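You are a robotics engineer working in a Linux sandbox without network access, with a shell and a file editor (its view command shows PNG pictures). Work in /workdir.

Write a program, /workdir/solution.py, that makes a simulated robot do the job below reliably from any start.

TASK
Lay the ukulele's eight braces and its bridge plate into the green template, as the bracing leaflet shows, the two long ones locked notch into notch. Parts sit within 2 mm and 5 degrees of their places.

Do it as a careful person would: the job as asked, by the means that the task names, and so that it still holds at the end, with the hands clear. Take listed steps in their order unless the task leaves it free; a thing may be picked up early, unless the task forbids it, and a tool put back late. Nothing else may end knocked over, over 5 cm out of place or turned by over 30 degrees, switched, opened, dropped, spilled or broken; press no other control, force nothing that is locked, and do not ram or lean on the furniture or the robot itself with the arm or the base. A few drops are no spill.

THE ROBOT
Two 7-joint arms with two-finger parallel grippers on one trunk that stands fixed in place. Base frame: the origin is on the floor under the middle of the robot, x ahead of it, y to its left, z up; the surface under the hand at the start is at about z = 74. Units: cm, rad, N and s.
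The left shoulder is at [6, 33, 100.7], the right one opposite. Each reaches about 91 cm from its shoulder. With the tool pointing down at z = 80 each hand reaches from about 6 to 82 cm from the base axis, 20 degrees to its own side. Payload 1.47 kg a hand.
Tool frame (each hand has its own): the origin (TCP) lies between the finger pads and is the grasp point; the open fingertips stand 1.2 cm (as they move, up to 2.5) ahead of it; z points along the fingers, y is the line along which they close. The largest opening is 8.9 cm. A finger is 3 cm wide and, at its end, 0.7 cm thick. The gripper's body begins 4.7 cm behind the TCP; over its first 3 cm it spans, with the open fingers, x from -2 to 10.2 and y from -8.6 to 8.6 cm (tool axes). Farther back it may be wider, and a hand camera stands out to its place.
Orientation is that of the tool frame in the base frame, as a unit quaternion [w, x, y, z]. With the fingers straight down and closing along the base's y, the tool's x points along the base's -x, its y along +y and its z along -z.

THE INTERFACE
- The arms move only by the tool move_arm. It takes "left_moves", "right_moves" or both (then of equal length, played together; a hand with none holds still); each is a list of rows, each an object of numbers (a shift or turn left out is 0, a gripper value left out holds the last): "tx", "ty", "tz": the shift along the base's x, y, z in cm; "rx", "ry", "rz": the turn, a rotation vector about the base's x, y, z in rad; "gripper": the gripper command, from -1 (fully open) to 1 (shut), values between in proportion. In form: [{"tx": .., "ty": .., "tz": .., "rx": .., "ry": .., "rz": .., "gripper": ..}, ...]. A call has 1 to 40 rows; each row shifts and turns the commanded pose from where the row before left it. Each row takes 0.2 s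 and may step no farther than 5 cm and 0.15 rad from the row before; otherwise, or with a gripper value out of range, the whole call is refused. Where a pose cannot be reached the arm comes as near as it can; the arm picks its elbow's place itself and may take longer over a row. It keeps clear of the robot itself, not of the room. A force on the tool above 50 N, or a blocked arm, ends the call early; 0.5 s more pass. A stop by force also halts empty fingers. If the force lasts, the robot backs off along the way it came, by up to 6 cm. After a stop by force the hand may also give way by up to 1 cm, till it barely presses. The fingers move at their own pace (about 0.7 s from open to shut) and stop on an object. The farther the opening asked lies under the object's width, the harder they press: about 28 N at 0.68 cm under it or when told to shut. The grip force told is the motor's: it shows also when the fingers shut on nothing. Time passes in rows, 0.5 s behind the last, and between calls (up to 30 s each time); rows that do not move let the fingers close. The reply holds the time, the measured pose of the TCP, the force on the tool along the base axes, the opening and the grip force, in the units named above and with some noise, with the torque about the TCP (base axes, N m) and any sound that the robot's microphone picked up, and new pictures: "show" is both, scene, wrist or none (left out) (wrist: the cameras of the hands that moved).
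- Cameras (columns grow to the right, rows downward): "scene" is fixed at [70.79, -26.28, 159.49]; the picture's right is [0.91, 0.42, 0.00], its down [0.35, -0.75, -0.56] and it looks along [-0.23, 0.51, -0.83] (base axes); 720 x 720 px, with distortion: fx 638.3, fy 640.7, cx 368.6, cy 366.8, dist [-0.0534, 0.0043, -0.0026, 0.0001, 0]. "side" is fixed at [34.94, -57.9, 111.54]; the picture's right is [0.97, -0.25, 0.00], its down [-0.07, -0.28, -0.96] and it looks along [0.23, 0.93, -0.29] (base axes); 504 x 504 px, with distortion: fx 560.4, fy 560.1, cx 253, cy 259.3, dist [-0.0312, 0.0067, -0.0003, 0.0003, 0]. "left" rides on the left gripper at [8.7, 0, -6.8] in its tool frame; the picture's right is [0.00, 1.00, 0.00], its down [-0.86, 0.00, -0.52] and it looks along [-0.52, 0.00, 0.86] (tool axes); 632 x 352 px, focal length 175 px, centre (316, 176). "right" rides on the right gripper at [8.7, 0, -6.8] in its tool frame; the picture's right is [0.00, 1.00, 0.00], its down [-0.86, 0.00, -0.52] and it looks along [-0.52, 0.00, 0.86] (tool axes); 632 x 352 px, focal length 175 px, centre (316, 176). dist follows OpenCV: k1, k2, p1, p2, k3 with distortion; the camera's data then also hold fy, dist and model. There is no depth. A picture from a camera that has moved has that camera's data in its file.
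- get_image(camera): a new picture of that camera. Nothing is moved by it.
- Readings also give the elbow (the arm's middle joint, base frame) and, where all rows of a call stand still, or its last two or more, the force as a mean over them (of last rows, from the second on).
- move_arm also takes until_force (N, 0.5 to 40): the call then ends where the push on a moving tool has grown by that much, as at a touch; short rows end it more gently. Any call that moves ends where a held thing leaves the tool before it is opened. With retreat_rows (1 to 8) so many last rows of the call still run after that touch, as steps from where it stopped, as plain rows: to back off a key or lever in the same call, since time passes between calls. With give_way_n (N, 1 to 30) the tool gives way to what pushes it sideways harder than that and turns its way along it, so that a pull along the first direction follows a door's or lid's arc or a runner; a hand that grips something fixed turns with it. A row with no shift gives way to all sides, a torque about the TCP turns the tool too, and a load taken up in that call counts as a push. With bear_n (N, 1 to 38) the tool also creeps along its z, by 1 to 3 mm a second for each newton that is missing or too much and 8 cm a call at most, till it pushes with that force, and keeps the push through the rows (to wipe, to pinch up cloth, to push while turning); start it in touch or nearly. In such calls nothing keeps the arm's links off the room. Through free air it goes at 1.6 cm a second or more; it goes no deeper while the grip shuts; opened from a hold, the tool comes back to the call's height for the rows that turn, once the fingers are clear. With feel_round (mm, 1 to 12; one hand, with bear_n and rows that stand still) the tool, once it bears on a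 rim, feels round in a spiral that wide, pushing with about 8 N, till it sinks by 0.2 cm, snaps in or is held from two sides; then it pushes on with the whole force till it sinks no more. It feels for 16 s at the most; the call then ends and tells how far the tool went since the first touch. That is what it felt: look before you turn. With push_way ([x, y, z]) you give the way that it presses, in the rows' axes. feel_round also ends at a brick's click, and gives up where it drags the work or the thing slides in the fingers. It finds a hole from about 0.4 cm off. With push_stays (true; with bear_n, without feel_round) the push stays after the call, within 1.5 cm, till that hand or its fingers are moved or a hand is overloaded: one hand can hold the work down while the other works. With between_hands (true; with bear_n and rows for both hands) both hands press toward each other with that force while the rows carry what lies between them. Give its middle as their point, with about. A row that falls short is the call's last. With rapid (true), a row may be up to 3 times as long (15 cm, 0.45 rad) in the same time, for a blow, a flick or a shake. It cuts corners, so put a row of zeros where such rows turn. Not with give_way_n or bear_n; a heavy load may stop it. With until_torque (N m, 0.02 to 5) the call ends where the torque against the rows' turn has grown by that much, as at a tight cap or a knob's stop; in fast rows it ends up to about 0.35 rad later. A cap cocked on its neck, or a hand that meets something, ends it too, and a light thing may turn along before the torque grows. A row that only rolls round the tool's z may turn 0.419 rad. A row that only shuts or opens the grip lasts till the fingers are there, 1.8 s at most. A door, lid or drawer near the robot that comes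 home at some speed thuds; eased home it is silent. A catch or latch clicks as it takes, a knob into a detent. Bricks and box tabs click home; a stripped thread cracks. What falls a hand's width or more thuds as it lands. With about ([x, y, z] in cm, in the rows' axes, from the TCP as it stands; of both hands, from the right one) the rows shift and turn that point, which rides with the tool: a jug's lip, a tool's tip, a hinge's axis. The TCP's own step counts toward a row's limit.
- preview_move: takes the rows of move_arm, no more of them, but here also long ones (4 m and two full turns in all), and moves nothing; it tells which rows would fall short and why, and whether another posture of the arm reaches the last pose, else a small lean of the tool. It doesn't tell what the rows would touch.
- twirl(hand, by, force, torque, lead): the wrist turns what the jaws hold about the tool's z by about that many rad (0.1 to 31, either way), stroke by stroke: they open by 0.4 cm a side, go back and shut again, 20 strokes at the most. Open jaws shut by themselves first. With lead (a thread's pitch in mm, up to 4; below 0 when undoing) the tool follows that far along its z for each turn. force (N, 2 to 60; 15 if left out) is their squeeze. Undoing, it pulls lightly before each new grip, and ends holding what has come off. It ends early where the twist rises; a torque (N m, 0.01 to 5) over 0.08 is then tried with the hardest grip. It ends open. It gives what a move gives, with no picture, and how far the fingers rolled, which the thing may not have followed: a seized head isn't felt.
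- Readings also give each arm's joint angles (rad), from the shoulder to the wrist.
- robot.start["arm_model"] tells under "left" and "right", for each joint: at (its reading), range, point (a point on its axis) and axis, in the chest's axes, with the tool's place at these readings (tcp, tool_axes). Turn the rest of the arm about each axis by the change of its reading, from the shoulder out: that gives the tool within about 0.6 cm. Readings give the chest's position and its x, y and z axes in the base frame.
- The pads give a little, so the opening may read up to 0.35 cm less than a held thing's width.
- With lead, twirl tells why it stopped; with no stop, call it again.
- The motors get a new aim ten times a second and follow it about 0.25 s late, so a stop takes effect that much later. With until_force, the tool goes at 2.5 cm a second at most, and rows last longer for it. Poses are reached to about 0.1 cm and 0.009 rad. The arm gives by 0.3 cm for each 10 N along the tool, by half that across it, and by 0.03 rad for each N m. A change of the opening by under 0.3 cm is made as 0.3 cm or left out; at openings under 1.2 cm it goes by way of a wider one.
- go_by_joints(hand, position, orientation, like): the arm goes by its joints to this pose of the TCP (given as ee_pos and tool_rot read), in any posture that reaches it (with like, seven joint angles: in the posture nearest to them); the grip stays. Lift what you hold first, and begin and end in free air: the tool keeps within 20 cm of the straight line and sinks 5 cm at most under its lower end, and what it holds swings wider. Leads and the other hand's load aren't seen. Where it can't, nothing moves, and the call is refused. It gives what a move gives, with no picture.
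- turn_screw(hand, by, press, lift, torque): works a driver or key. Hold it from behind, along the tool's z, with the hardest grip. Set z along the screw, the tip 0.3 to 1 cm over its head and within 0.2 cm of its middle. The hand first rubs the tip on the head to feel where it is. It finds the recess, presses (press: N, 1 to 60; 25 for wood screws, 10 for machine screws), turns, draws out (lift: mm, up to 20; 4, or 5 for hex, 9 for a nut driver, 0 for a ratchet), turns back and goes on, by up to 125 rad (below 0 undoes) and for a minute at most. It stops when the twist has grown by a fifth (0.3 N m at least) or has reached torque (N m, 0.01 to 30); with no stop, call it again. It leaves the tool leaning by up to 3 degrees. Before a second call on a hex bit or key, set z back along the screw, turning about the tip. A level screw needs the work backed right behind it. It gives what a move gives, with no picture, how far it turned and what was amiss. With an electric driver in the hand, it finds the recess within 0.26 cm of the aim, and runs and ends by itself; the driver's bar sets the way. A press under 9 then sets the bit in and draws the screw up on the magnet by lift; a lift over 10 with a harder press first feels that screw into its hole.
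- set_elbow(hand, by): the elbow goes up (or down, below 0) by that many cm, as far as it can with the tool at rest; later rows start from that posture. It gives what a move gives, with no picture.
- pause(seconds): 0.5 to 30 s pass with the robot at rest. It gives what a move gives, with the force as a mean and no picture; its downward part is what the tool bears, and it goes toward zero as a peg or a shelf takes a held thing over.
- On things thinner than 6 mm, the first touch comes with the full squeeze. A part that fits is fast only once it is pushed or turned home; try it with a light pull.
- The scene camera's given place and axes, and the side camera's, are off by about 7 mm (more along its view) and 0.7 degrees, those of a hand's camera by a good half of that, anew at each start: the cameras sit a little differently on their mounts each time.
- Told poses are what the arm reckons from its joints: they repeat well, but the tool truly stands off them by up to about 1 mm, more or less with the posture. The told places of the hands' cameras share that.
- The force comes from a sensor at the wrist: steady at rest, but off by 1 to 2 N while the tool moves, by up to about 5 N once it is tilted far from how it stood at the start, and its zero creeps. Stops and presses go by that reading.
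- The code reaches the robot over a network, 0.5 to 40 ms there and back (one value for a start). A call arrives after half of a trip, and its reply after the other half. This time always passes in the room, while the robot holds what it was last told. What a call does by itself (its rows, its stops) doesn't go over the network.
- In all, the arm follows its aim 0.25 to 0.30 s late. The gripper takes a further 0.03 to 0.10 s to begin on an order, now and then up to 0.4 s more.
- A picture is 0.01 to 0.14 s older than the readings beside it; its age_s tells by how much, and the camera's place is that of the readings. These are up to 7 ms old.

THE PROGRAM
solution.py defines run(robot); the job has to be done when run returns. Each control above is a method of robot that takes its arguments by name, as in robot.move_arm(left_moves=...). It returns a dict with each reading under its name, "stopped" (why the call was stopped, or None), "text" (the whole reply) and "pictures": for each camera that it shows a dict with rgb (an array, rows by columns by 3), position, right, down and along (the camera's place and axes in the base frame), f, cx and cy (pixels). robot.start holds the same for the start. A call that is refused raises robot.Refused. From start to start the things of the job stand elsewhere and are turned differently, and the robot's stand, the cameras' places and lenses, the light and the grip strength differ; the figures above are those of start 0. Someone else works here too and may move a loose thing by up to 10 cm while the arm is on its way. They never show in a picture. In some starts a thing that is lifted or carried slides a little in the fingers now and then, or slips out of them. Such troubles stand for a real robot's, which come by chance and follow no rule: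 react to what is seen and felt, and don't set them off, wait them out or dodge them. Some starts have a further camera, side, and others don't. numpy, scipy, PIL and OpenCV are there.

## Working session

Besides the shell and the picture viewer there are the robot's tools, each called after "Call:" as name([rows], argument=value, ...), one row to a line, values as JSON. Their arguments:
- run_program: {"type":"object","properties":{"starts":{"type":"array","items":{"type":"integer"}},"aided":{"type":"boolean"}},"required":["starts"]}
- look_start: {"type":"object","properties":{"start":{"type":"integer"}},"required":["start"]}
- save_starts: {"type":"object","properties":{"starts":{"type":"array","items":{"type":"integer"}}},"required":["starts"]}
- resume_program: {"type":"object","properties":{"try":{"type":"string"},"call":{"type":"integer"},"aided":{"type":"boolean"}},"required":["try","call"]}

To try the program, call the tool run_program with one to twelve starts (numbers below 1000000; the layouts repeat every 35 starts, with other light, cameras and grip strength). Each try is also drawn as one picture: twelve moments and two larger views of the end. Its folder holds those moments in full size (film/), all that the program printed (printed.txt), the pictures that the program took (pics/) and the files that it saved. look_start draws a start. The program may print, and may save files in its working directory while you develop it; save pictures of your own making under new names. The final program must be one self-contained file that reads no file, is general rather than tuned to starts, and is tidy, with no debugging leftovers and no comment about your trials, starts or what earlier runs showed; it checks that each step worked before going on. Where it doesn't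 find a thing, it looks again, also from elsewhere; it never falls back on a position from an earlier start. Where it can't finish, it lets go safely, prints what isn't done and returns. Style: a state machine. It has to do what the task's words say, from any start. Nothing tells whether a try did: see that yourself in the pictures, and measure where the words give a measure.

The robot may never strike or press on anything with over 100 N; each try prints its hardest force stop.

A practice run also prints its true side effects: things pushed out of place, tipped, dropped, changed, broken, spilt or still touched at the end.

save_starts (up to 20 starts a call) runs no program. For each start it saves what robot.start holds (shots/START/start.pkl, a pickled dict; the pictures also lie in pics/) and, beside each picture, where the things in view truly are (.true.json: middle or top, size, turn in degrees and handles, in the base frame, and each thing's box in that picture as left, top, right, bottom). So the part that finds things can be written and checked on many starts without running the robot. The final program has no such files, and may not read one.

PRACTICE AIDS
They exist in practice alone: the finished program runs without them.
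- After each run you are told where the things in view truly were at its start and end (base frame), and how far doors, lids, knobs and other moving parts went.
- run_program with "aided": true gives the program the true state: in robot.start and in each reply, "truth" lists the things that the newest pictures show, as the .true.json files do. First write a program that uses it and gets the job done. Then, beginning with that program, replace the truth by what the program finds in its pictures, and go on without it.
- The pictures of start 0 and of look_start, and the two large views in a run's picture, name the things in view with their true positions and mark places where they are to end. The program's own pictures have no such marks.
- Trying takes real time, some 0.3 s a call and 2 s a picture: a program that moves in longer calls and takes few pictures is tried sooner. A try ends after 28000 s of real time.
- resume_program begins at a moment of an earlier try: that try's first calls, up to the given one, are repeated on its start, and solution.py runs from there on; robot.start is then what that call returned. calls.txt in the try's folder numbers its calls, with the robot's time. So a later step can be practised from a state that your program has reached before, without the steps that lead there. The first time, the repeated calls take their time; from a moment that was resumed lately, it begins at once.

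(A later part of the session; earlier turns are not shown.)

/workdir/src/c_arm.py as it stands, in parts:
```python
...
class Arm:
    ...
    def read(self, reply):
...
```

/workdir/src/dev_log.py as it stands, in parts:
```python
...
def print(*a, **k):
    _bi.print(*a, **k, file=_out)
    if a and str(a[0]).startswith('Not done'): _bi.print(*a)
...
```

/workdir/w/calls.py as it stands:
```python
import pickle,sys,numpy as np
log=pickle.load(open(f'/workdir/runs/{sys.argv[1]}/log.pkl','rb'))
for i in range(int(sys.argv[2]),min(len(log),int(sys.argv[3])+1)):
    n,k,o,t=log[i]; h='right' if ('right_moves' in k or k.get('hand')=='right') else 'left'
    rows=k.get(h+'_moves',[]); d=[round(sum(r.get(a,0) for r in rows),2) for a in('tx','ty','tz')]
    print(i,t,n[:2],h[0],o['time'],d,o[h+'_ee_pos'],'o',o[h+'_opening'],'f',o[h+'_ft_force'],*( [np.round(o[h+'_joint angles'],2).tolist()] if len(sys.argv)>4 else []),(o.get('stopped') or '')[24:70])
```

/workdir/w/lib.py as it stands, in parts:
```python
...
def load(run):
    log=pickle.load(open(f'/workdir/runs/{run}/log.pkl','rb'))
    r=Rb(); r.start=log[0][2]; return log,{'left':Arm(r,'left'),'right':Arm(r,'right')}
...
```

Call:
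run_program(starts=[10,4,7,14,22,24,1,5], aided=true)

```text
start 10: the program ran to its end; ended at 547 s after 316 calls; force stops 0; side effects: none; picture: runs/014_start10/film.png
truly, at the start (base frame, cm): lower cross brace middle [59.9, 59.1, 74.7], turned -6.0 degrees; upper cross brace middle [63.2, 54.8, 74.7], turned 5.0 degrees; transverse bar middle [59.5, 50.7, 74.8], turned -1.0 degrees; neck brace middle [56.6, 46.5, 74.4], turned -5.0 degrees; long tone bar middle [45.8, 2.5, 74.6], turned 14.0 degrees; short tone bar middle [46.0, 23.4, 74.6], turned -84.0 degrees; finger brace middle [65.7, 2.5, 74.5], turned 29.0 degrees; finger brace middle [74.9, 4.1, 74.5], turned -173.0 degrees; bridge plate middle [68.5, -7.8, 75.0], turned 2.0 degrees; white plug middle [52.0, -18.4, 74.5], turned 90.0 degrees; white plug middle [52.0, -22.6, 74.5], turned 90.0 degrees; plate rest middle [68.5, -7.8, 74.4], turned -88.0 degrees; white lead middle [62.0, -20.5, 74.2]; yellow plug middle [48.9, -32.0, 74.5], turned 0.0 degrees; yellow plug middle [53.1, -32.0, 74.5], turned 0.0 degrees
truly, at the end (base frame, cm): lower cross brace middle [63.2, 24.0, 76.6], turned -45.0 degrees; upper cross brace middle [60.6, 24.2, 77.0], turned -135.0 degrees; transverse bar middle [62.1, 36.7, 76.6], turned 0.0 degrees; neck brace middle [62.1, 39.4, 76.2], turned 0.0 degrees; long tone bar middle [61.7, 14.7, 76.5], turned 166.0 degrees; short tone bar middle [61.4, 11.3, 76.4], turned -14.0 degrees; finger brace middle [69.4, 21.8, 76.4], turned -136.0 degrees; finger brace middle [54.6, 21.9, 76.4], turned -45.0 degrees; bridge plate middle [61.9, 19.9, 76.1], turned -90.0 degrees; yellow lead middle [51.0, -41.0, 74.2]; yellow plug middle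 [48.9, -32.0, 74.5], turned 0.0 degrees; yellow plug middle [53.1, -32.0, 74.5], turned 0.0 degrees; white plug middle [52.0, -22.6, 74.5], turned 90.0 degrees; white plug middle [52.0, -18.4, 74.5], turned 90.0 degrees; bracing leaflet middle [88.3, 27.7, 87.3], turned -90.0 degrees; white lead middle [62.0, -20.5, 74.2]

start 4: the program ran to its end; ended at 506 s after 288 calls; force stops 0; side effects: none; picture: runs/014_start4/film.png
truly, at the start (base frame, cm): lower cross brace middle [57.7, 60.1, 74.7], turned 0.0 degrees; upper cross brace middle [60.3, 54.1, 74.7], turned 0.0 degrees; transverse bar middle [62.2, 50.0, 74.8], turned -2.0 degrees; neck brace middle [54.4, 45.9, 74.4], turned 0.0 degrees; long tone bar middle [50.9, 1.1, 74.6], turned -20.0 degrees; short tone bar middle [44.4, 20.7, 74.6], turned 100.0 degrees; finger brace middle [63.9, -2.2, 74.5], turned 67.0 degrees; finger brace middle [52.3, -9.4, 74.5], turned -100.0 degrees; bridge plate middle [71.3, -2.8, 75.0], turned -8.0 degrees; white plug middle [52.0, -18.4, 74.5], turned 90.0 degrees; plate rest middle [71.3, -2.8, 74.4], turned -98.0 degrees; white plug middle [52.0, -22.6, 74.5], turned 90.0 degrees; white lead middle [62.0, -20.5, 74.2]; yellow plug middle [53.1, -32.0, 74.5], turned 0.0 degrees; yellow plug middle [48.9, -32.0, 74.5], turned 0.0 degrees; bracing leaflet middle [86.5, 19.0, 87.3], turned -89.0 degrees
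truly, at the end (base frame, cm): lower cross brace middle [63.2, 24.0, 76.6], turned -45.0 degrees; upper cross brace middle [60.6, 24.2, 77.0], turned -135.0 degrees; transverse bar middle [62.1, 36.7, 76.6], turned 0.0 degrees; neck brace middle [62.1, 39.4, 76.2], turned 0.0 degrees; long tone bar middle [61.6, 14.6, 76.5], turned -14.0 degrees; short tone bar middle [61.5, 11.3, 76.4], turned 166.0 degrees; finger brace middle [54.6, 21.9, 76.4], turned 136.0 degrees; finger brace middle [69.4, 21.9, 76.4], turned 45.0 degrees; bridge plate middle [62.1, 19.9, 76.1], turned -90.0 degrees; yellow lead middle [51.0, -41.0, 74.2]; yellow plug middle [48.9, -32.0, 74.5], turned 0.0 degrees; yellow plug middle [53.1, -32.0, 74.5], turned 0.0 degrees; white plug middle [52.0, -22.6, 74.5], turned 90.0 degrees; white plug middle [52.0, -18.4, 74.5], turned 90.0 degrees; bracing leaflet middle [86.5, 19.0, 87.3], turned -89.0 degrees; white lead middle [62.0, -20.5, 74.2]

start 7: the program ran to its end; ended at 452 s after 262 calls; force stops 0; side effects: none; picture: runs/014_start7/film.png
truly, at the start (base frame, cm): lower cross brace middle [65.0, 62.6, 74.7], turned 179.0 degrees; upper cross brace middle [52.0, 59.6, 74.7], turned 180.0 degrees; transverse bar middle [40.5, 43.8, 74.8], turned 37.0 degrees; neck brace middle [58.7, 52.6, 74.4], turned -27.0 degrees; long tone bar middle [38.8, 8.6, 74.6], turned -27.0 degrees; short tone bar middle [74.0, -0.3, 74.6], turned 140.0 degrees; finger brace middle [49.4, 7.8, 74.5], turned 108.0 degrees; finger brace middle [51.3, 2.9, 74.5], turned 158.0 degrees; bridge plate middle [64.9, 3.9, 75.0], turned -3.0 degrees; white plug middle [52.0, -13.4, 74.5], turned 90.0 degrees; white plug middle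 [52.0, -17.6, 74.5], turned 90.0 degrees; plate rest middle [64.9, 3.9, 74.4], turned -93.0 degrees; white lead middle [62.0, -15.5, 74.2]; yellow plug middle [48.9, -27.0, 74.5], turned 0.0 degrees; yellow plug middle [53.1, -27.0, 74.5], turned 0.0 degrees
truly, at the end (base frame, cm): lower cross brace middle [63.2, 29.1, 76.6], turned -45.0 degrees; upper cross brace middle [60.7, 29.3, 77.1], turned -135.0 degrees; transverse bar middle [62.1, 41.7, 76.6], turned 0.0 degrees; neck brace middle [62.1, 44.4, 76.2], turned 0.0 degrees; long tone bar middle [61.7, 19.7, 76.5], turned -14.0 degrees; short tone bar middle [61.5, 16.3, 76.4], turned 166.0 degrees; finger brace middle [69.5, 26.9, 76.4], turned -135.0 degrees; finger brace middle [54.6, 26.8, 76.4], turned 135.0 degrees; bridge plate middle [62.0, 24.9, 76.1], turned -90.0 degrees; yellow lead middle [51.0, -36.0, 74.2]; yellow plug middle [48.9, -27.0, 74.5], turned 0.0 degrees; yellow plug middle [53.1, -27.0, 74.5], turned 0.0 degrees; white plug middle [52.0, -17.6, 74.5], turned 90.0 degrees; bracing leaflet middle [86.1, 27.5, 87.3], turned -91.0 degrees; white plug middle [52.0, -13.4, 74.5], turned 90.0 degrees; white lead middle [62.0, -15.5, 74.2]

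start 14: the program ran to its end; ended at 396 s after 217 calls; force stops 0; side effects: none; picture: runs/014_start14/film.png
truly, at the start (base frame, cm): lower cross brace middle [59.1, 59.0, 74.7], turned -2.0 degrees; upper cross brace middle [65.3, 54.6, 74.7], turned 4.0 degrees; transverse bar middle [57.7, 50.6, 74.8], turned -2.0 degrees; neck brace middle [66.7, 46.2, 74.4], turned 165.0 degrees; long tone bar middle [50.4, -3.3, 74.6], turned -161.0 degrees; short tone bar middle [44.8, -8.9, 74.6], turned 9.0 degrees; finger brace middle [65.8, -6.1, 74.5], turned -36.0 degrees; finger brace middle [65.2, -10.4, 74.5], turned 142.0 degrees; bridge plate middle [74.7, -4.8, 75.0], turned 30.0 degrees; white plug middle [52.0, -18.4, 74.5], turned 90.0 degrees; white plug middle [52.0, -22.6, 74.5], turned 90.0 degrees; white lead middle [62.0, -20.4, 74.2]; yellow plug middle [48.9, -31.9, 74.5], turned 0.0 degrees; yellow plug middle [53.1, -31.9, 74.5], turned 0.0 degrees; plate rest middle [74.7, -4.8, 74.4], turned -60.0 degrees; yellow lead middle [51.1, -41.0, 74.2]
truly, at the end (base frame, cm): lower cross brace middle [63.2, 24.0, 76.6], turned -45.0 degrees; upper cross brace middle [60.6, 24.2, 77.0], turned -136.0 degrees; transverse bar middle [62.0, 36.8, 76.6], turned 0.0 degrees; neck brace middle [62.1, 39.4, 76.2], turned 180.0 degrees; long tone bar middle [50.4, -3.3, 74.6], turned -161.0 degrees; short tone bar middle [44.8, -8.9, 74.6], turned 9.0 degrees; finger brace middle [65.8, -6.1, 74.5], turned -36.0 degrees; finger brace middle [65.2, -10.4, 74.5], turned 142.0 degrees; bridge plate middle [60.4, 13.0, 76.5], turned -48.0 degrees; yellow lead middle [51.1, -41.0, 74.2]; yellow plug middle [48.9, -31.9,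 74.5], turned 0.0 degrees; yellow plug middle [53.1, -31.9, 74.5], turned 0.0 degrees; white plug middle [52.0, -22.6, 74.5], turned 90.0 degrees; bracing leaflet middle [86.0, 27.1, 87.3], turned -91.0 degrees; white plug middle [52.0, -18.4, 74.5], turned 90.0 degrees; white lead middle [62.0, -20.4, 74.2]
Not done: could not find the bridge plate

start 22: the program ran to its end; ended at 461 s after 272 calls; force stops 0; side effects: none; picture: runs/014_start22/film.png
truly, at the start (base frame, cm): lower cross brace middle [50.5, 58.2, 74.7], turned -175.0 degrees; upper cross brace middle [60.1, 54.2, 74.7], turned 1.0 degrees; transverse bar middle [76.7, 50.7, 74.8], turned 1.0 degrees; neck brace middle [60.5, 49.7, 74.4], turned -165.0 degrees; long tone bar middle [57.6, 2.1, 74.6], turned 11.0 degrees; short tone bar middle [79.2, -3.5, 74.6], turned 117.0 degrees; finger brace middle [41.8, 7.1, 74.5], turned 179.0 degrees; finger brace middle [52.6, -7.7, 74.5], turned 133.0 degrees; bridge plate middle [63.7, -7.3, 75.0], turned -9.0 degrees; white plug middle [52.0, -18.4, 74.5], turned 90.0 degrees; white plug middle [52.0, -22.6, 74.5], turned 90.0 degrees; plate rest middle [63.7, -7.3, 74.4], turned -99.0 degrees; white lead middle [62.0, -20.4, 74.2]; yellow plug middle [48.9, -31.9, 74.5], turned 0.0 degrees
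truly, at the end (base frame, cm): lower cross brace middle [63.3, 24.1, 76.7], turned -45.0 degrees; upper cross brace middle [60.5, 24.2, 77.1], turned -135.0 degrees; transverse bar middle [62.0, 36.7, 76.6], turned 0.0 degrees; neck brace middle [62.1, 39.4, 76.2], turned 180.0 degrees; long tone bar middle [61.7, 14.7, 76.5], turned 166.0 degrees; short tone bar middle [61.5, 11.3, 76.4], turned 166.0 degrees; finger brace middle [69.4, 21.8, 76.4], turned -135.0 degrees; finger brace middle [54.6, 21.9, 76.4], turned 135.0 degrees; bridge plate middle [62.0, 19.9, 76.1], turned -90.0 degrees; yellow lead middle [51.1, -41.0, 74.2]; yellow plug middle [48.9, -31.9, 74.5], turned 0.0 degrees; yellow plug middle [53.1, -31.9, 74.5], turned 0.0 degrees; white plug middle [52.0, -22.6, 74.5], turned 90.0 degrees; white plug middle [52.0, -18.4, 74.5], turned 90.0 degrees; bracing leaflet middle [88.4, 24.5, 87.3], turned -90.0 degrees; white lead middle [62.0, -20.4, 74.2]

start 24: the program ran to its end; ended at 481 s after 278 calls; force stops 0; side effects: none; picture: runs/014_start24/film.png
truly, at the start (base frame, cm): lower cross brace middle [46.6, 59.3, 74.7], turned -6.0 degrees; upper cross brace middle [56.8, 53.7, 74.7], turned 3.0 degrees; transverse bar middle [67.2, 50.4, 74.8], turned 1.0 degrees; neck brace middle [67.3, 46.0, 74.4], turned 4.0 degrees; long tone bar middle [39.7, 4.8, 74.6], turned -91.0 degrees; short tone bar middle [44.8, 5.3, 74.6], turned -72.0 degrees; finger brace middle [66.8, -9.7, 74.5], turned -123.0 degrees; finger brace middle [56.3, 0.0, 74.5], turned 26.0 degrees; bridge plate middle [66.0, -0.5, 75.0], turned 24.0 degrees; white plug middle [52.0, -18.4, 74.5], turned 90.0 degrees; plate rest middle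 [66.0, -0.5, 74.4], turned -66.0 degrees; white plug middle [52.0, -22.6, 74.5], turned 90.0 degrees; white lead middle [62.0, -20.4, 74.2]; yellow plug middle [48.9, -31.9, 74.5], turned 0.0 degrees; yellow plug middle [53.1, -31.9, 74.5], turned 0.0 degrees
truly, at the end (base frame, cm): lower cross brace middle [63.2, 24.0, 76.6], turned -45.0 degrees; upper cross brace middle [60.6, 24.2, 77.0], turned -136.0 degrees; transverse bar middle [62.1, 36.7, 76.6], turned 0.0 degrees; neck brace middle [62.0, 39.5, 76.2], turned 0.0 degrees; long tone bar middle [61.6, 14.7, 76.5], turned -14.0 degrees; short tone bar middle [61.4, 11.4, 76.4], turned -14.0 degrees; finger brace middle [54.5, 22.0, 76.4], turned -45.0 degrees; finger brace middle [69.4, 21.9, 76.4], turned -135.0 degrees; bridge plate middle [61.9, 19.9, 76.1], turned -90.0 degrees; yellow lead middle [51.1, -41.0, 74.2]; yellow plug middle [48.9, -31.9, 74.5], turned 0.0 degrees; yellow plug middle [53.1, -31.9, 74.5], turned 0.0 degrees; white plug middle [52.0, -22.6, 74.5], turned 90.0 degrees; white plug middle [52.0, -18.4, 74.5], turned 90.0 degrees; bracing leaflet middle [85.8, 23.1, 87.3], turned -90.0 degrees; white lead middle [62.0, -20.4, 74.2]

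start 1: the program ran to its end; ended at 527 s after 295 calls; force stops 0; side effects: none; picture: runs/014_start1/film.png
truly, at the start (base frame, cm): lower cross brace middle [66.9, 58.4, 74.7], turned 2.0 degrees; upper cross brace middle [60.4, 55.1, 74.7], turned 3.0 degrees; transverse bar middle [56.6, 51.8, 74.8], turned -3.0 degrees; neck brace middle [61.5, 47.5, 74.4], turned -9.0 degrees; long tone bar middle [74.4, -10.1, 74.6], turned 85.0 degrees; short tone bar middle [36.6, 5.1, 74.6], turned -138.0 degrees; finger brace middle [36.3, 17.3, 74.5], turned 21.0 degrees; finger brace middle [47.0, -8.8, 74.5], turned 41.0 degrees; bridge plate middle [57.3, -6.6, 75.0], turned -1.0 degrees; plate rest middle [57.3, -6.6, 74.4], turned -91.0 degrees; white plug middle [52.0, -18.4, 74.5], turned 90.0 degrees; white plug middle [52.0, -22.6, 74.5], turned 90.0 degrees; white lead middle [62.0, -20.4, 74.2]
truly, at the end (base frame, cm): lower cross brace middle [63.2, 24.0, 76.6], turned -45.0 degrees; upper cross brace middle [60.6, 24.2, 77.0], turned -135.0 degrees; transverse bar middle [62.0, 36.8, 76.6], turned 0.0 degrees; neck brace middle [62.0, 39.5, 76.2], turned 0.0 degrees; long tone bar middle [61.7, 14.8, 76.5], turned 166.0 degrees; short tone bar middle [61.4, 11.4, 76.4], turned -14.0 degrees; finger brace middle [69.4, 21.9, 76.4], turned -135.0 degrees; finger brace middle [54.5, 21.9, 76.4], turned 135.0 degrees; bridge plate middle [62.0, 19.9, 76.1], turned -90.0 degrees; yellow lead middle [51.1, -41.0, 74.2]; yellow plug middle [48.9, -31.9, 74.5], turned 0.0 degrees; yellow plug middle [53.1, -31.9, 74.5], turned 0.0 degrees; white plug middle [52.0, -22.6, 74.5], turned 90.0 degrees; white plug middle [52.0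, -18.4, 74.5], turned 90.0 degrees; bracing leaflet middle [87.2, 25.7, 87.3], turned -88.0 degrees; white lead middle [62.0, -20.4, 74.2]

start 5: the program ran to its end; ended at 476 s after 275 calls; force stops 0; side effects: none; picture: runs/014_start5/film.png
truly, at the start (base frame, cm): lower cross brace middle [68.6, 59.4, 74.7], turned -10.0 degrees; upper cross brace middle [62.9, 53.9, 74.7], turned 1.0 degrees; transverse bar middle [61.0, 50.6, 74.8], turned 0.0 degrees; neck brace middle [67.5, 46.4, 74.4], turned -17.0 degrees; long tone bar middle [38.3, 11.6, 74.6], turned -3.0 degrees; short tone bar middle [34.8, -6.0, 74.6], turned 156.0 degrees; finger brace middle [54.5, -2.2, 74.5], turned -68.0 degrees; finger brace middle [53.3, -8.3, 74.5], turned -25.0 degrees; bridge plate middle [72.9, -5.8, 75.0], turned 31.0 degrees; white plug middle [52.0, -18.4, 74.5], turned 90.0 degrees; white plug middle [52.0, -22.6, 74.5], turned 90.0 degrees; white lead middle [62.0, -20.5, 74.2]; plate rest middle [72.9, -5.8, 74.4], turned -59.0 degrees; yellow plug middle [48.9, -32.0, 74.5], turned 0.0 degrees; yellow plug middle [53.1, -32.0, 74.5], turned 0.0 degrees
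truly, at the end (base frame, cm): lower cross brace middle [63.2, 24.0, 76.6], turned -45.0 degrees; upper cross brace middle [60.6, 24.3, 77.0], turned -135.0 degrees; transverse bar middle [62.1, 36.7, 76.6], turned 0.0 degrees; neck brace middle [62.1, 39.4, 76.2], turned 0.0 degrees; long tone bar middle [61.7, 14.7, 76.5], turned -14.0 degrees; short tone bar middle [61.5, 11.3, 76.4], turned 166.0 degrees; finger brace middle [69.4, 21.8, 76.4], turned 45.0 degrees; finger brace middle [54.6, 21.9, 76.4], turned -45.0 degrees; bridge plate middle [62.1, 19.9, 76.1], turned -91.0 degrees; yellow lead middle [51.0, -41.0, 74.2]; yellow plug middle [48.9, -32.0, 74.5], turned 0.0 degrees; yellow plug middle [53.1, -32.0, 74.5], turned 0.0 degrees; white plug middle [52.0, -22.6, 74.5], turned 90.0 degrees; white plug middle [52.0, -18.4, 74.5], turned 90.0 degrees; bracing leaflet middle [87.7, 24.0, 87.3], turned -91.0 degrees; white lead middle [62.0, -20.5, 74.2]
```

```bash
cd /workdir; for s in 10 4 7 14 22 1; do echo == $s; grep -A5 -E 'HELD upper' runs/014_start$s/dev.txt | grep -v -E 'HELD|SEEN' | sed 's/A [^|]*| //' | cut -c1-200;  done; for s in 10 4 7 14 22 24 1 5; do grep -A1 -E 'HELD bridge' runs/014_start$s/dev.txt | cut -c1-200;  done; for s in 10 4 7 14 22 24 1 5; do grep -oE 'E [^|]*\| PRESS [-0-9.]*|^>.*|STOP.*' runs/014_start$s/dev.txt | awk '/^E/{printf "%s/%s ", $4,$8; next}{printf "[%s] ",$0}'; echo; done
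```

```text
== 10
B1 -0.58 0.12 1.08 F-0,-1,0 | C -0.58 0.11 0.60 F0,-2,3 | D1 0.09 0.07 0.49 F-2,-0,0 | E 0.05 0.11 0.44 F2,-4,9 | 
  again [-0.01  0.08] B1 -0.57 0.21 1.06 F-0,-1,-0 | C -0.64 0.21 0.84 F0,-1,4 | D1 0.09 0.13 0.53 F-1,0,-0 | E 0.05 0.16 0.41 F2,-4,9 | 
  again [ 0.16 -0.06] B1 -0.56 0.07 1.07 F-0,-1,0 | C -0.61 0.08 0.83 F0,-1,3 | D1 0.24 0.02 0.53 F-1,-0,0 | E 0.20 0.05 0.40 F2,-4,8 | 
  again [0.1  0.03] B1 -0.56 0.13 1.04 F-0,-1,0 | C -0.60 0.16 0.86 F1,-1,4 | D1 0.17 0.10 0.51 F-1,0,0 | E 0.15 0.14 0.39 F2,-4,8 | PRESS 0.48 F0.6
== 4
B1 -0.61 -0.01 1.01 F-1,-1,1 | C -0.63 -0.01 0.62 F1,-2,4 | D1 0.13 -0.06 0.48 F-1,0,1 | E 0.08 -0.02 0.41 F1,-4,8 | 
  again [ 0.1  -0.04] B1 -0.59 -0.05 0.93 F-1,-1,1 | C -0.60 -0.03 0.86 F0,-1,4 | D1 0.23 -0.14 0.42 F-1,0,1 | E 0.18 -0.10 0.47 F1,-4,9 | 
  again [ 0.27 -0.09] B1 -0.67 -0.12 0.91 F-1,-0,1 | C -0.70 -0.06 0.88 F0,-0,4 | D1 0.39 -0.18 0.39 F-1,1,1 | E 0.36 -0.12 0.46 F2,-2,8 | 
  again [-0.28  0.08] B1 -0.57 0.07 0.90 F-1,-1,1 | C -0.50 0.12 0.73 F1,-0,3 | D1 -0.16 -0.05 0.47 F-2,1,1 | E -0.20 0.02 0.49 F1,-3,8 | PRESS 0.47 F1.0
== 7
B1 -0.59 0.05 1.01 F-0,-1,0 | C -0.63 0.05 0.63 F1,-1,4 | D1 0.11 -0.01 0.48 F-2,-0,0 | E 0.08 0.02 0.45 F2,-3,9 | 
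  again [-0.21 -0.03] B1 -0.60 0.04 0.95 F0,-1,0 | C -0.56 0.08 0.76 F2,-2,4 | D1 -0.12 0.01 0.68 F-1,0,1 | E -0.20 0.08 0.69 F2,-3,9 | 
  again [ 0.02 -0.02] B1 -0.58 0.03 1.01 F0,-1,1 | C -0.64 0.08 0.85 F1,-2,3 | D1 0.10 -0.03 0.43 F-1,0,0 | E 0.07 0.03 0.48 F3,-4,9 | 
  again [-0.26 -0.04] B1 -0.50 0.02 0.88 F0,-1,1 | C -0.51 0.07 0.73 F2,-1,3 | D1 -0.17 -0.03 0.68 F0,0,1 | E -0.31 0.06 0.69 F3,-2,8 | PRESS 0.54 F0.7
== 14
B1 -0.55 0.13 1.12 F0,-1,1 | C -0.58 0.09 0.72 F0,-1,3 | D1 0.09 0.04 0.55 F-2,0,-0 | E 0.09 0.10 0.55 F2,-4,9 | 
  again [-0.13  0.05] B1 -0.51 0.16 1.07 F-0,-1,0 | C -0.43 0.19 0.83 F1,-2,3 | D1 -0.00 0.05 0.53 F-2,0,-0 | E -0.09 0.13 0.51 F2,-4,9 | 
  again [0.21 0.06] B1 -0.57 0.15 1.10 F-0,-1,-0 | C -0.62 0.19 0.93 F1,-2,4 | D1 0.34 0.10 0.56 F-2,-0,0 | E 0.30 0.14 0.52 F2,-4,9 | 
  again [0.05 0.05] B1 -0.62 0.18 1.07 F0,-1,0 | C -0.66 0.19 0.96 F1,-1,3 | D1 0.16 0.13 0.54 F-1,-0,-0 | E 0.12 0.15 0.51 F1,-4,8 | PRESS 0.48 F0.4
== 22
B1 -0.63 0.01 1.07 F0,-1,0 | C -0.68 0.03 0.64 F1,-2,3 | D1 0.21 -0.02 0.50 F-1,0,0 | E 0.17 0.01 0.43 F2,-3,9 | 
  again [-0.2   0.02] B1 -0.60 0.07 1.08 F0,-1,1 | C -0.60 0.11 0.89 F-0,-2,4 | D1 0.02 0.04 0.52 F-1,-0,1 | E -0.04 0.09 0.46 F2,-4,9 | 
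  again [0.29 0.1 ] B1 -0.62 0.12 0.98 F0,-1,1 | C -0.66 0.20 0.90 F0,-0,3 | D1 0.47 0.08 0.49 F-1,-0,1 | E 0.42 0.15 0.44 F2,-3,9 | 
  again [-0.27 -0.01] B1 -0.56 0.02 1.05 F-0,-1,1 | C -0.59 0.07 0.92 F0,-2,3 | D1 -0.07 -0.05 0.50 F-1,0,0 | E -0.11 0.04 0.46 F2,-3,8 | PRESS 0.46 F0.9
== 1
B1 -0.61 0.08 1.04 F1,-1,0 | C -0.60 0.08 0.61 F0,-3,3 | D1 0.18 0.07 0.48 F-1,-1,0 | E 0.15 0.09 0.39 F2,-3,8 | 
  again [-0.05  0.03] B1 -0.61 0.11 1.12 F0,-1,0 | C -0.65 0.14 0.88 F1,-3,3 | D1 0.12 0.08 0.51 F-1,-0,-0 | E 0.10 0.13 0.40 F2,-3,8 | 
  again [-0.22  0.05] B1 -0.57 0.14 1.08 F0,-1,1 | C -0.59 0.16 0.86 F1,-2,3 | D1 -0.05 0.10 0.52 F-1,-0,0 | E -0.09 0.17 0.41 F2,-4,9 | 
  again [-0.2   0.02] B1 -0.56 0.08 1.05 F0,-1,0 | C -0.59 0.14 0.86 F1,-3,3 | D1 -0.03 0.06 0.51 F-1,-0,0 | E -0.05 0.09 0.38 F2,-4,8 | PRESS 0.45 F0.7
SEEN bridge p -0.1 0.1 -0.1 yaw-0 tilt 0; take [0.06 0.01 0.04] HELD bridge p -0.1 -0.1 -0.0 yaw-1 tilt 1
A -0.04 -0.48 0.35 F0,0,0 | tips 0.04 O -0.04 -0.48 0.35 F0,0,-0 | P1 -0.02 0.72 0.35 F0,-0,0 | PRESS 0.02 F0.3
SEEN bridge p 0.1 0.1 -0.0 yaw-1 tilt 0; take [0.06 0.02 0.04] HELD bridge p 0.1 -0.0 0.1 yaw-0 tilt 0
A -0.01 -0.57 0.35 F1,0,1 | tips 0.01 O -0.02 -0.55 0.47 F0,0,-0 | P1 -0.06 0.62 0.47 F-0,-0,0 | PRESS 0.01 F0.1
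SEEN bridge p -0.1 0.1 -0.0 yaw0 tilt 0; take [0.03 0.1  0.01] HELD bridge p -0.0 0.0 0.1 yaw0 tilt 1
A -0.01 -0.54 0.39 F-0,-0,0 | tips 0.04 O -0.00 -0.54 0.39 F-0,-0,-0 | P1 -0.04 0.49 0.45 F-1,-2,0 | PRESS 0.04 F0.2
SEEN bridge p 0.0 0.1 -0.0 yaw1 tilt 0; take [-0.04  0.06  0.01] HELD bridge p -0.0 -0.0 -0.0 yaw-0 tilt 0
A 0.01 -0.52 0.41 F-0,0,1 | tips 0.05 O 0.01 -0.52 0.41 F-0,-0,-0 | P1 0.03 0.53 0.46 F-1,-2,1 | PRESS 0.04 F0.4
SEEN bridge p 0.0 -0.0 0.0 yaw0 tilt 0; take [ 0.12 -0.05  0.04] HELD bridge p -0.0 -0.0 -0.0 yaw-0 tilt 0
A -0.10 -0.54 0.42 F-0,0,0 | tips 0.04 O -0.10 -0.54 0.42 F-0,0,-0 | P1 -0.09 0.63 0.46 F-1,0,-0 | PRESS 0.03 F0.1
SEEN bridge p -0.0 0.1 -0.0 yaw1 tilt 0; take [0.05 0.01 0.  ] HELD bridge p -0.1 0.1 0.0 yaw-0 tilt 0
A 0.05 -0.60 0.37 F-0,-0,-0 | tips 0.02 O 0.06 -0.58 0.48 F-0,-0,-0 | P1 -0.00 0.61 0.46 F-0,-1,-0 | PRESS -0.00 F0.0
SEEN bridge p 0.2 0.1 -0.0 yaw1 tilt 0; take [0.16 0.13 0.04] HELD bridge p 0.0 0.1 -0.0 yaw0 tilt 0
A 0.01 -0.58 0.42 F-0,-1,1 | tips 0.03 O -0.02 -0.58 0.50 F-0,-1,0 | P1 0.01 0.59 0.51 F-1,-1,1 | PRESS 0.03 F0.7
-0.10/-0.02 0.39/0.48 -0.01/-0.01 -0.02/-0.02 [> 155 set_aside bridge plate] -0.05/-0.04 -0.09/-0.02 -0.01/-0.00 [> 255 lost finger brace] [> 261 lost finger brace] [> 267 lost finger brace] [> 273 lost finger brace] [> 279 lost finger brace] [> 286 set_aside finger brace] -0.05/-0.02 
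[> 41 set_aside lower cross brace] -0.03/-0.04 0.49/0.47 0.01/-0.02 -0.06/-0.02 [> 166 set_aside bridge plate] -0.05/-0.04 -0.05/-0.03 0.00/-0.04 -0.05/-0.03 
-0.12/-0.05 0.69/0.54 0.10/-0.00 -0.10/-0.01 -0.05/-0.02 [> 194 set_aside short tone bar] -0.03/-0.04 -0.04/-0.03 -0.04/-0.02 
-0.08/-0.00 0.51/0.48 0.12/-0.01 -0.03/-0.00 [> 154 set_aside bridge plate] [STOP 165 align stopped in row 12 (left hand): the held thing left the tool; the commanded pose is now the measured one] [> 165 dropped bridge plate] [> 167 lost bridge plate] [> 169 search None] [> 182 search None] [> 198 search None] [> 214 search None] 
-0.04/-0.05 0.46/0.46 0.04/-0.03 -0.07/-0.02 -0.07/-0.03 [> 202 set_aside short tone bar] -0.09/-0.04 -0.03/-0.04 -0.04/-0.02 
-0.13/-0.05 0.43/0.46 0.03/-0.02 -0.08/-0.03 -0.07/-0.03 -0.03/-0.03 -0.02/-0.06 [> 245 set_aside finger brace] -0.07/-0.03 
-0.04/-0.03 0.38/0.45 -0.01/-0.03 -0.10/-0.03 [> 174 set_aside long tone bar] -0.04/-0.04 -0.03/-0.03 [> 235 set_aside finger brace] -0.04/-0.03 -0.01/-0.06 
-0.07/-0.08 0.56/0.47 0.14/-0.06 -0.03/-0.04 [> 157 set_aside bridge plate] -0.05/-0.04 -0.04/-0.05 -0.03/-0.07 -0.05/-0.04 
```

```bash
cd /workdir; python3 - <<'E'
exec(open('/workdir/w/lib.py').read())
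for run in ('013_start0','013_start10','013_start24','013_start4','014_start10','014_start4','014_start22'):
    log,A=load(run); last=None; print(run)
    for i,l in enumerate(log):
        T={t['name'][0]:(t['centre'],t['yaw'],t['tilt']) for t in l[2].get('truth',[]) if 'cross' in t['name'] and t['centre'][2]>76 and t['centre'][2]<77.5}
        if T and T!=last and l[2].get('pictures'): print('  ',i,l[3],T); last=T
E
```

```text
013_start0
   45 find_notch {'l': ([63.5, 24.3, 76.6], -45.0, 0)}
   60 approach {'l': ([63.4, 24.2, 76.6], -45.0, 0), 'u': ([60.6, 24.2, 76.8], -135.0, 2)}
013_start10
   47 find_notch {'l': ([63.5, 24.3, 76.6], -45.0, 0)}
   64 approach {'l': ([63.4, 24.2, 76.6], -45.0, 0), 'u': ([60.6, 24.2, 76.6], -135.0, 0)}
013_start24
   51 find_notch {'l': ([63.5, 24.3, 76.6], -45.0, 0)}
   68 approach {'l': ([63.4, 24.3, 76.6], -45.0, 0), 'u': ([60.6, 24.2, 76.6], -135.0, 0)}
013_start4
   61 approach {'l': ([63.4, 24.2, 76.6], -45.0, 0)}
   77 approach {'l': ([63.2, 24.0, 76.7], -45.0, 38), 'u': ([60.5, 24.1, 77.1], -134.0, 1)}
014_start10
   48 inspect {'l': ([63.4, 24.3, 76.6], -45.0, 0)}
   97 inspect {'l': ([63.2, 24.0, 76.6], -45.0, 42), 'u': ([60.6, 24.1, 77.1], -135.0, 1)}
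   179 inspect {'l': ([63.2, 24.0, 76.6], -45.0, 52), 'u': ([60.6, 24.2, 77.0], -135.0, 2)}
014_start4
   65 inspect {'l': ([63.4, 24.4, 76.6], -45.0, 0)}
   110 inspect {'l': ([63.2, 24.0, 76.6], -45.0, 48), 'u': ([60.5, 24.2, 77.0], -135.0, 2)}
   192 inspect {'l': ([63.2, 24.0, 76.6], -45.0, 52), 'u': ([60.6, 24.2, 77.0], -135.0, 2)}
014_start22
   56 inspect {'l': ([63.4, 24.3, 76.6], -45.0, 0)}
   105 inspect {'l': ([63.2, 24.0, 76.6], -45.0, 48), 'u': ([60.6, 24.2, 77.0], -135.0, 2)}
   171 inspect {'l': ([63.3, 24.1, 76.7], -45.0, 27), 'u': ([60.5, 24.2, 77.1], -135.0, 3)}
```

```bash
cd /workdir; python3 w/calls.py 014_start14 152 167; python3 - <<'E'
exec(open('/workdir/w/lib.py').read())
log,A=load('014_start14')
for r in log[165][1]['left_moves']: print(np.round([r.get(k,0) for k in ('tx','ty','tz','rx','ry','rz')],2), end=' ')
print(log[165][2]['text'][:900])
for i in (162,163,164): print(log[i][2]['left_grasp_force'],log[i][2]['left_opening'])
E
python3 w/calls.py 011_start0 0 300 | grep -i -B3 'held thing'; grep -B1 -A1 'finger brace' runs/014_start10/dev.txt | cut -c1-200 | head -30
```

```text
152 take mo l 266.3 [0.0, 0.0, -0.9] [74.63, -4.64, 77.35] o 3.39 f [-0.2, 0.3, 0.1] 
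153 take mo l 267.4 [0, 0, 0] [74.63, -4.64, 77.36] o 2.42 f [-0.1, 0.3, 0.2] 
154 take mo l 268.4 [0.0, 0.0, 2.0] [74.62, -4.64, 79.36] o 2.42 f [0.3, 0.0, 0.0] 
155 set_aside mo l 270.3 [-17.73, -4.42, -1.83] [56.93, -9.17, 77.73] o 2.42 f [0.4, 0.0, 0.3] 
156 set_aside mo l 272.3 [-0.09, 0.08, -1.97] [56.86, -8.99, 76.94] o 2.42 f [0.3, 0.3, 1.0] and): the force on the tool changed by as much
157 set_aside mo l 273.5 [0, 0, 0] [56.86, -8.99, 76.93] o 3.59 f [0.2, 0.4, 0.5] 
158 set_aside mo l 274.4 [0.03, 1.82, 4.11] [56.83, -7.12, 81.08] o 3.59 f [0.3, 0.1, 0.2] 
159 approach mo l 276.4 [-0.13, -5.71, -0.12] [56.78, -12.87, 80.96] o 3.59 f [0.2, 0.2, -0.1] 
160 take mo l 277.5 [0.1, 3.84, -2.3] [56.84, -9.01, 78.6] o 3.59 f [0.2, 0.1, -0.1] 
161 take mo l 278.8 [0.0, 0.0, -1.6] [56.86, -9.07, 76.99] o 3.59 f [0.0, 0.1, -0.3] 
162 take mo l 280.9 [0.0, 0.0, -0.9] [56.84, -9.09, 76.49] o 3.59 f [0.2, 0.4, 0.5] and): the force on the tool changed by as much
163 take mo l 282.1 [0, 0, 0] [56.86, -9.08, 76.54] o 2.42 f [0.7, 0.5, 1.1] 
164 take mo l 283.0 [0.0, 0.0, 2.0] [56.78, -9.03, 78.42] o 2.42 f [0.3, 0.4, -0.5] 
165 align mo l 286.1 [5.18, 29.15, 2.31] [61.36, 16.56, 80.83] o 0.0 f [0.5, 0.3, -0.4] hand): the held thing left the tool; the comma
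166 dropped mo l 287.4 [0, 0, 0] [61.35, 16.53, 80.82] o 3.39 f [0.3, -0.1, -0.2] 
167 dropped mo l 288.4 [0.0, 0.0, 4.5] [61.36, 16.57, 85.32] o 3.39 f [0.1, 0.5, -0.6] 
[0.   0.   2.32 0.   0.   0.  ] [ 0.43  2.43  0.    0.   -0.   -0.13] [ 0.43  2.43  0.    0.   -0.   -0.13] [ 0.43  2.43  0.    0.   -0.   -0.13] [ 0.43  2.43  0.    0.   -0.   -0.13] [ 0.43  2.43  0.    0.   -0.   -0.13] [ 0.43  2.43  0.    0.   -0.   -0.13] [ 0.43  2.43  0.    0.   -0.   -0.13] [ 0.43  2.43  0.    0.   -0.   -0.13] [ 0.43  2.43  0.    0.   -0.   -0.13] [ 0.43  2.43  0.    0.   -0.   -0.13] [ 0.43  2.43  0.    0.   -0.   -0.13] [ 0.43  2.43  0.    0.   -0.   -0.13] [ 0.    0.   -0.01  0.    0.    0.  ] [0 0 0 0 0 0] time: 286.1
left_ee_pos: [61.36, 16.56, 80.83]
left_tool_rot: [-0.002, 0.995, 0.099, 0.003]
left_ft_force: [0.5, 0.3, -0.4]
left_ft_torque: [-0.02, 0.05, 0.0]
left_opening: 0.0
left_grasp_force: 22.5
left_joint angles: [0.305, 0.545, -0.017, 1.772, 0.002, 0.82, 0.487]
left_elbow: [24.81, 27.2, 123.01]
right_ee_pos: [42.0, -42.01, 95.0]
right_tool_rot: [0.001, 0.707, 0.707, -0.001]
right_ft_force: [0.0, 0.1, -0.5]
right_ft_torque: [0.0, -0.02, 0.0]
right_opening: 0.0
right_grasp_force: 22.0
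right_joint angles: [-0.11, -0.314, -0.127, 2.409, -0.047, 1.045, -1.778]
right_elbow: [1.8, -33.2, 130.2]
left joints allow a turn about the tool's z of: [4.014, -3.142]
chest position: [-0.01, 0.01, 100.71]
chest axes: [[1.0, 0.0001, 0.0], [-0.0001, 1.0, 0.0], [0.0, 0.0, 1.0]]
stopped in row 12 (left hand): the held thing left the tool; the commanded pose is now the measured one
0.1 3.59
27.4 2.42
0.4 2.42
108 take mo l 231.0 [0.0, 0.0, -2.2] [39.5, -4.43, 76.67] o 3.61 f [0.2, -0.2, 0.5] 
109 take mo l 232.1 [0, 0, 0] [39.5, -4.43, 76.68] o 2.39 f [0.2, -0.3, 0.7] 
110 take mo l 233.1 [0.0, 0.0, 2.0] [39.44, -4.39, 78.64] o 2.39 f [-0.1, -0.1, 0.2] 
111 align mo l 235.9 [22.24, 21.01, 2.34] [57.96, 13.03, 80.96] o 0.0 f [0.1, -0.5, 0.8] hand): the held thing left the tool; the comma
SEEN finger b 0.0 -0.0 -0.1 yaw0 tilt 0; take [-3.23  6.33  3.6 ] 
> 255 lost finger brace
SEEN finger b 0.0 -0.0 -0.1 yaw0 tilt 0; take [-4.05  5.87  7.49] 
> 261 lost finger brace
SEEN finger b -0.0 -0.0 -0.1 yaw0 tilt 0; take [-4.93  5.53 10.12] 
> 267 lost finger brace
SEEN finger b -0.0 -0.1 -0.1 yaw0 tilt 0; take [-5.56  4.89 12.21] 
> 273 lost finger brace
SEEN finger b -0.0 -0.1 -0.1 yaw0 tilt 0; take [-6.14  4.45 13.54] 
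> 279 lost finger brace
SEEN finger b -0.2 -0.1 -0.1 yaw0 tilt 0; take [0.12 0.03 0.02] 
> 286 set_aside finger brace
SEEN finger b -0.0 -0.1 -0.1 yaw-0 tilt 0; take [ 0.07  0.05 -0.04] HELD finger b -0.1 -0.1 -0.1 yaw-0 tilt 0
```

```bash
cd /workdir; python3 - <<'E'
exec(open('/workdir/w/lib.py').read())
for run in sorted(glob.glob('/workdir/runs/01[1-4]*')):
    run=os.path.basename(run)
    try: log,A=load(run); S=pickle.load(open(f'/workdir/runs/{run}/snap.pkl','rb'))
    except Exception as e: continue
    out=[]; F=[]
    for i in range(1,len(log)):
        n,k,o,t=log[i]; h='right' if ('right_moves' in k or k.get('hand')=='right') else 'left'
        if S[i]['held'] and t not in('release','dropped') and not any('gripper' in r for r in k.get(h+'_moves',[])):
            F.append(o[h+'_grasp_force'])
            if o[h+'_grasp_force']<15: out.append((i,t,S[i]['held'][0][:8],o['time'],o[h+'_grasp_force'],o[h+'_opening']))
    print(run,len(F),np.percentile(F,[5,50,95]),out[:6])
E
```

```text
011_start0 28 [27.435 27.9   28.56 ] []
011_start1 54 [27.165 27.6   28.2  ] []
012_start1 213 [26.9 27.6 28.3] []
013_start0 87 [27.  27.6 28.4] []
013_start10 37 [20.4 20.8 21.4] []
013_start12 97 [26.88 27.6  28.3 ] []
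013_start14 96 [26.875 27.7   28.3  ] []
013_start22 87 [26.8 27.6 28.3] []
013_start24 91 [27.1  27.7  28.35] []
013_start4 90 [26.9  27.65 28.2 ] []
013_start7 83 [24.01 24.6  25.2 ] []
014_start1 120 [26.895 27.6   28.4  ] [(160, 'lay_plate', 'bridge p', 282.1, 0.1, 3.08)]
014_start10 118 [20.185 20.75  21.3  ] [(172, 'lay_plate', 'bridge p', 316.1, 0.0, 3.12)]
014_start14 67 [27.23 27.7  28.3 ] [(164, 'take', 'bridge p', 283.0, 0.4, 2.42)]
014_start22 111 [27.   27.7  28.25] [(164, 'lay_plate', 'bridge p', 284.7, 0.0, 3.08)]
014_start24 115 [26.8 27.6 28.3] [(160, 'lay_plate', 'bridge p', 279.7, 0.0, 3.08)]
014_start4 118 [27.    27.8   28.315] [(185, 'lay_plate', 'bridge p', 338.7, 0.1, 3.08)]
014_start5 111 [26.8  27.7  28.35] [(174, 'lay_plate', 'bridge p', 313.3, 0.0, 3.07)]
014_start7 107 [24.1 24.7 25.2] [(158, 'lay_plate', 'bridge p', 279.1, 0.0, 3.08)]
```

```bash
cd /workdir; python3 w/calls.py 014_start10 249 262 j; python3 - <<'E'
exec(open('/workdir/w/lib.py').read())
log,A=load('014_start10')
for i in (252,253,254): print(log[i][2]['text'].split('\n')[-3:], log[i][2]['right_elbow'])
E
```

```text
249 inspect mo l 445.3 [9.86, -9.94, 0.0] [70.66, 13.3, 83.8] o 0.0 f [0.4, 0.1, -0.3] [0.6, 0.93, -0.52, 1.13, 0.44, 1.19, 0.87] 
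250 approach mo l 446.1 [0.0, 0.0, 0.0] [70.69, 13.31, 83.85] o 0.0 f [0.1, 0.3, -0.1] [0.6, 0.93, -0.52, 1.13, 0.44, 1.19, 0.87] 
251 approach go l 447.4 [0, 0, 0] [70.72, 13.32, 83.89] o 0.0 f [0.0, 0.6, -0.2] [0.3, 0.86, -0.0, 1.14, -0.0, 1.14, 1.08] 
252 approach mo l 450.2 [3.51, -9.86, -2.09] [71.73, 10.08, 83.2] o 1.6 f [0.2, 0.2, -0.2] [0.3, 1.26, 0.14, 0.43, -0.12, 1.56, -0.13] 
253 take mo l 451.2 [2.95, -6.4, -3.62] [71.62, 9.95, 83.18] o 1.6 f [-0.1, 0.0, -0.7] [0.31, 1.25, 0.13, 0.44, -0.11, 1.55, -0.19] 
254 take mo l 452.9 [0.58, 0.26, -2.11] [72.03, 10.27, 81.07] o 1.6 f [-0.1, 0.1, -0.3] [0.31, 1.28, 0.09, 0.45, -0.08, 1.51, -0.21] 
255 take mo l 453.9 [-1.18, -0.53, 4.31] [70.9, 9.66, 85.29] o 1.6 f [-0.2, 0.1, -0.5] [0.31, 1.14, 0.09, 0.59, -0.07, 1.52, -0.19] 
256 lost mo l 455.1 [0, 0, 0] [71.0, 9.7, 85.38] o 0.0 f [0.0, 0.0, -0.5] [0.32, 1.15, 0.09, 0.56, -0.07, 1.53, -0.19] 
257 lost mo l 456.6 [-1.45, 9.11, 7.98] [70.77, 9.79, 87.28] o 0.0 f [0.3, -0.2, -0.1] [0.32, 1.16, 0.09, 0.5, -0.07, 1.59, -0.19] 
258 approach mo l 457.9 [3.32, -6.35, -5.5] [70.79, 9.64, 87.13] o 1.6 f [0.1, 0.0, -0.2] [0.33, 1.21, 0.07, 0.41, -0.06, 1.63, -0.25] 
259 take mo l 459.6 [3.89, -5.93, -7.55] [70.72, 9.55, 87.02] o 1.6 f [-0.3, 0.1, -0.2] [0.33, 1.18, 0.08, 0.45, -0.07, 1.61, -0.31] 
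260 take mo l 461.3 [0.58, 0.26, -2.11] [71.21, 9.84, 84.96] o 1.6 f [0.4, -0.1, -0.2] [0.33, 1.21, 0.04, 0.47, -0.04, 1.57, -0.32] 
261 take mo l 462.3 [-1.19, -0.53, 4.31] [70.16, 9.26, 89.23] o 1.6 f [0.3, 0.0, -0.4] [0.35, 1.15, 0.03, 0.45, -0.03, 1.64, -0.31] 
262 lost mo l 463.4 [0, 0, 0] [70.16, 9.26, 89.25] o 0.0 f [0.4, -0.3, -0.3] [0.35, 1.15, 0.03, 0.45, -0.03, 1.64, -0.31] 
["left joints allow a turn about the tool's z of: [2.967, -3.316]", 'chest position: [-0.01, -0.0, 100.69]', 'chest axes: [[1.0, 0.0, 0.0], [0.0, 1.0, 0.0], [0.0, 0.0, 1.0]]'] [0.98, -37.2, 129.69]
["left joints allow a turn about the tool's z of: [2.967, -3.316]", 'chest position: [-0.01, -0.0, 100.69]', 'chest axes: [[1.0, 0.0, 0.0], [0.0, 1.0, 0.0], [0.0, 0.0, 1.0]]'] [0.98, -37.2, 129.69]
["left joints allow a turn about the tool's z of: [0.0, 0.0]", 'chest position: [-0.01, -0.0, 100.69]', 'chest axes: [[1.0, 0.0, 0.0], [0.0, 1.0, 0.0], [0.0, 0.0, 1.0]]'] [0.98, -37.2, 129.69]
```

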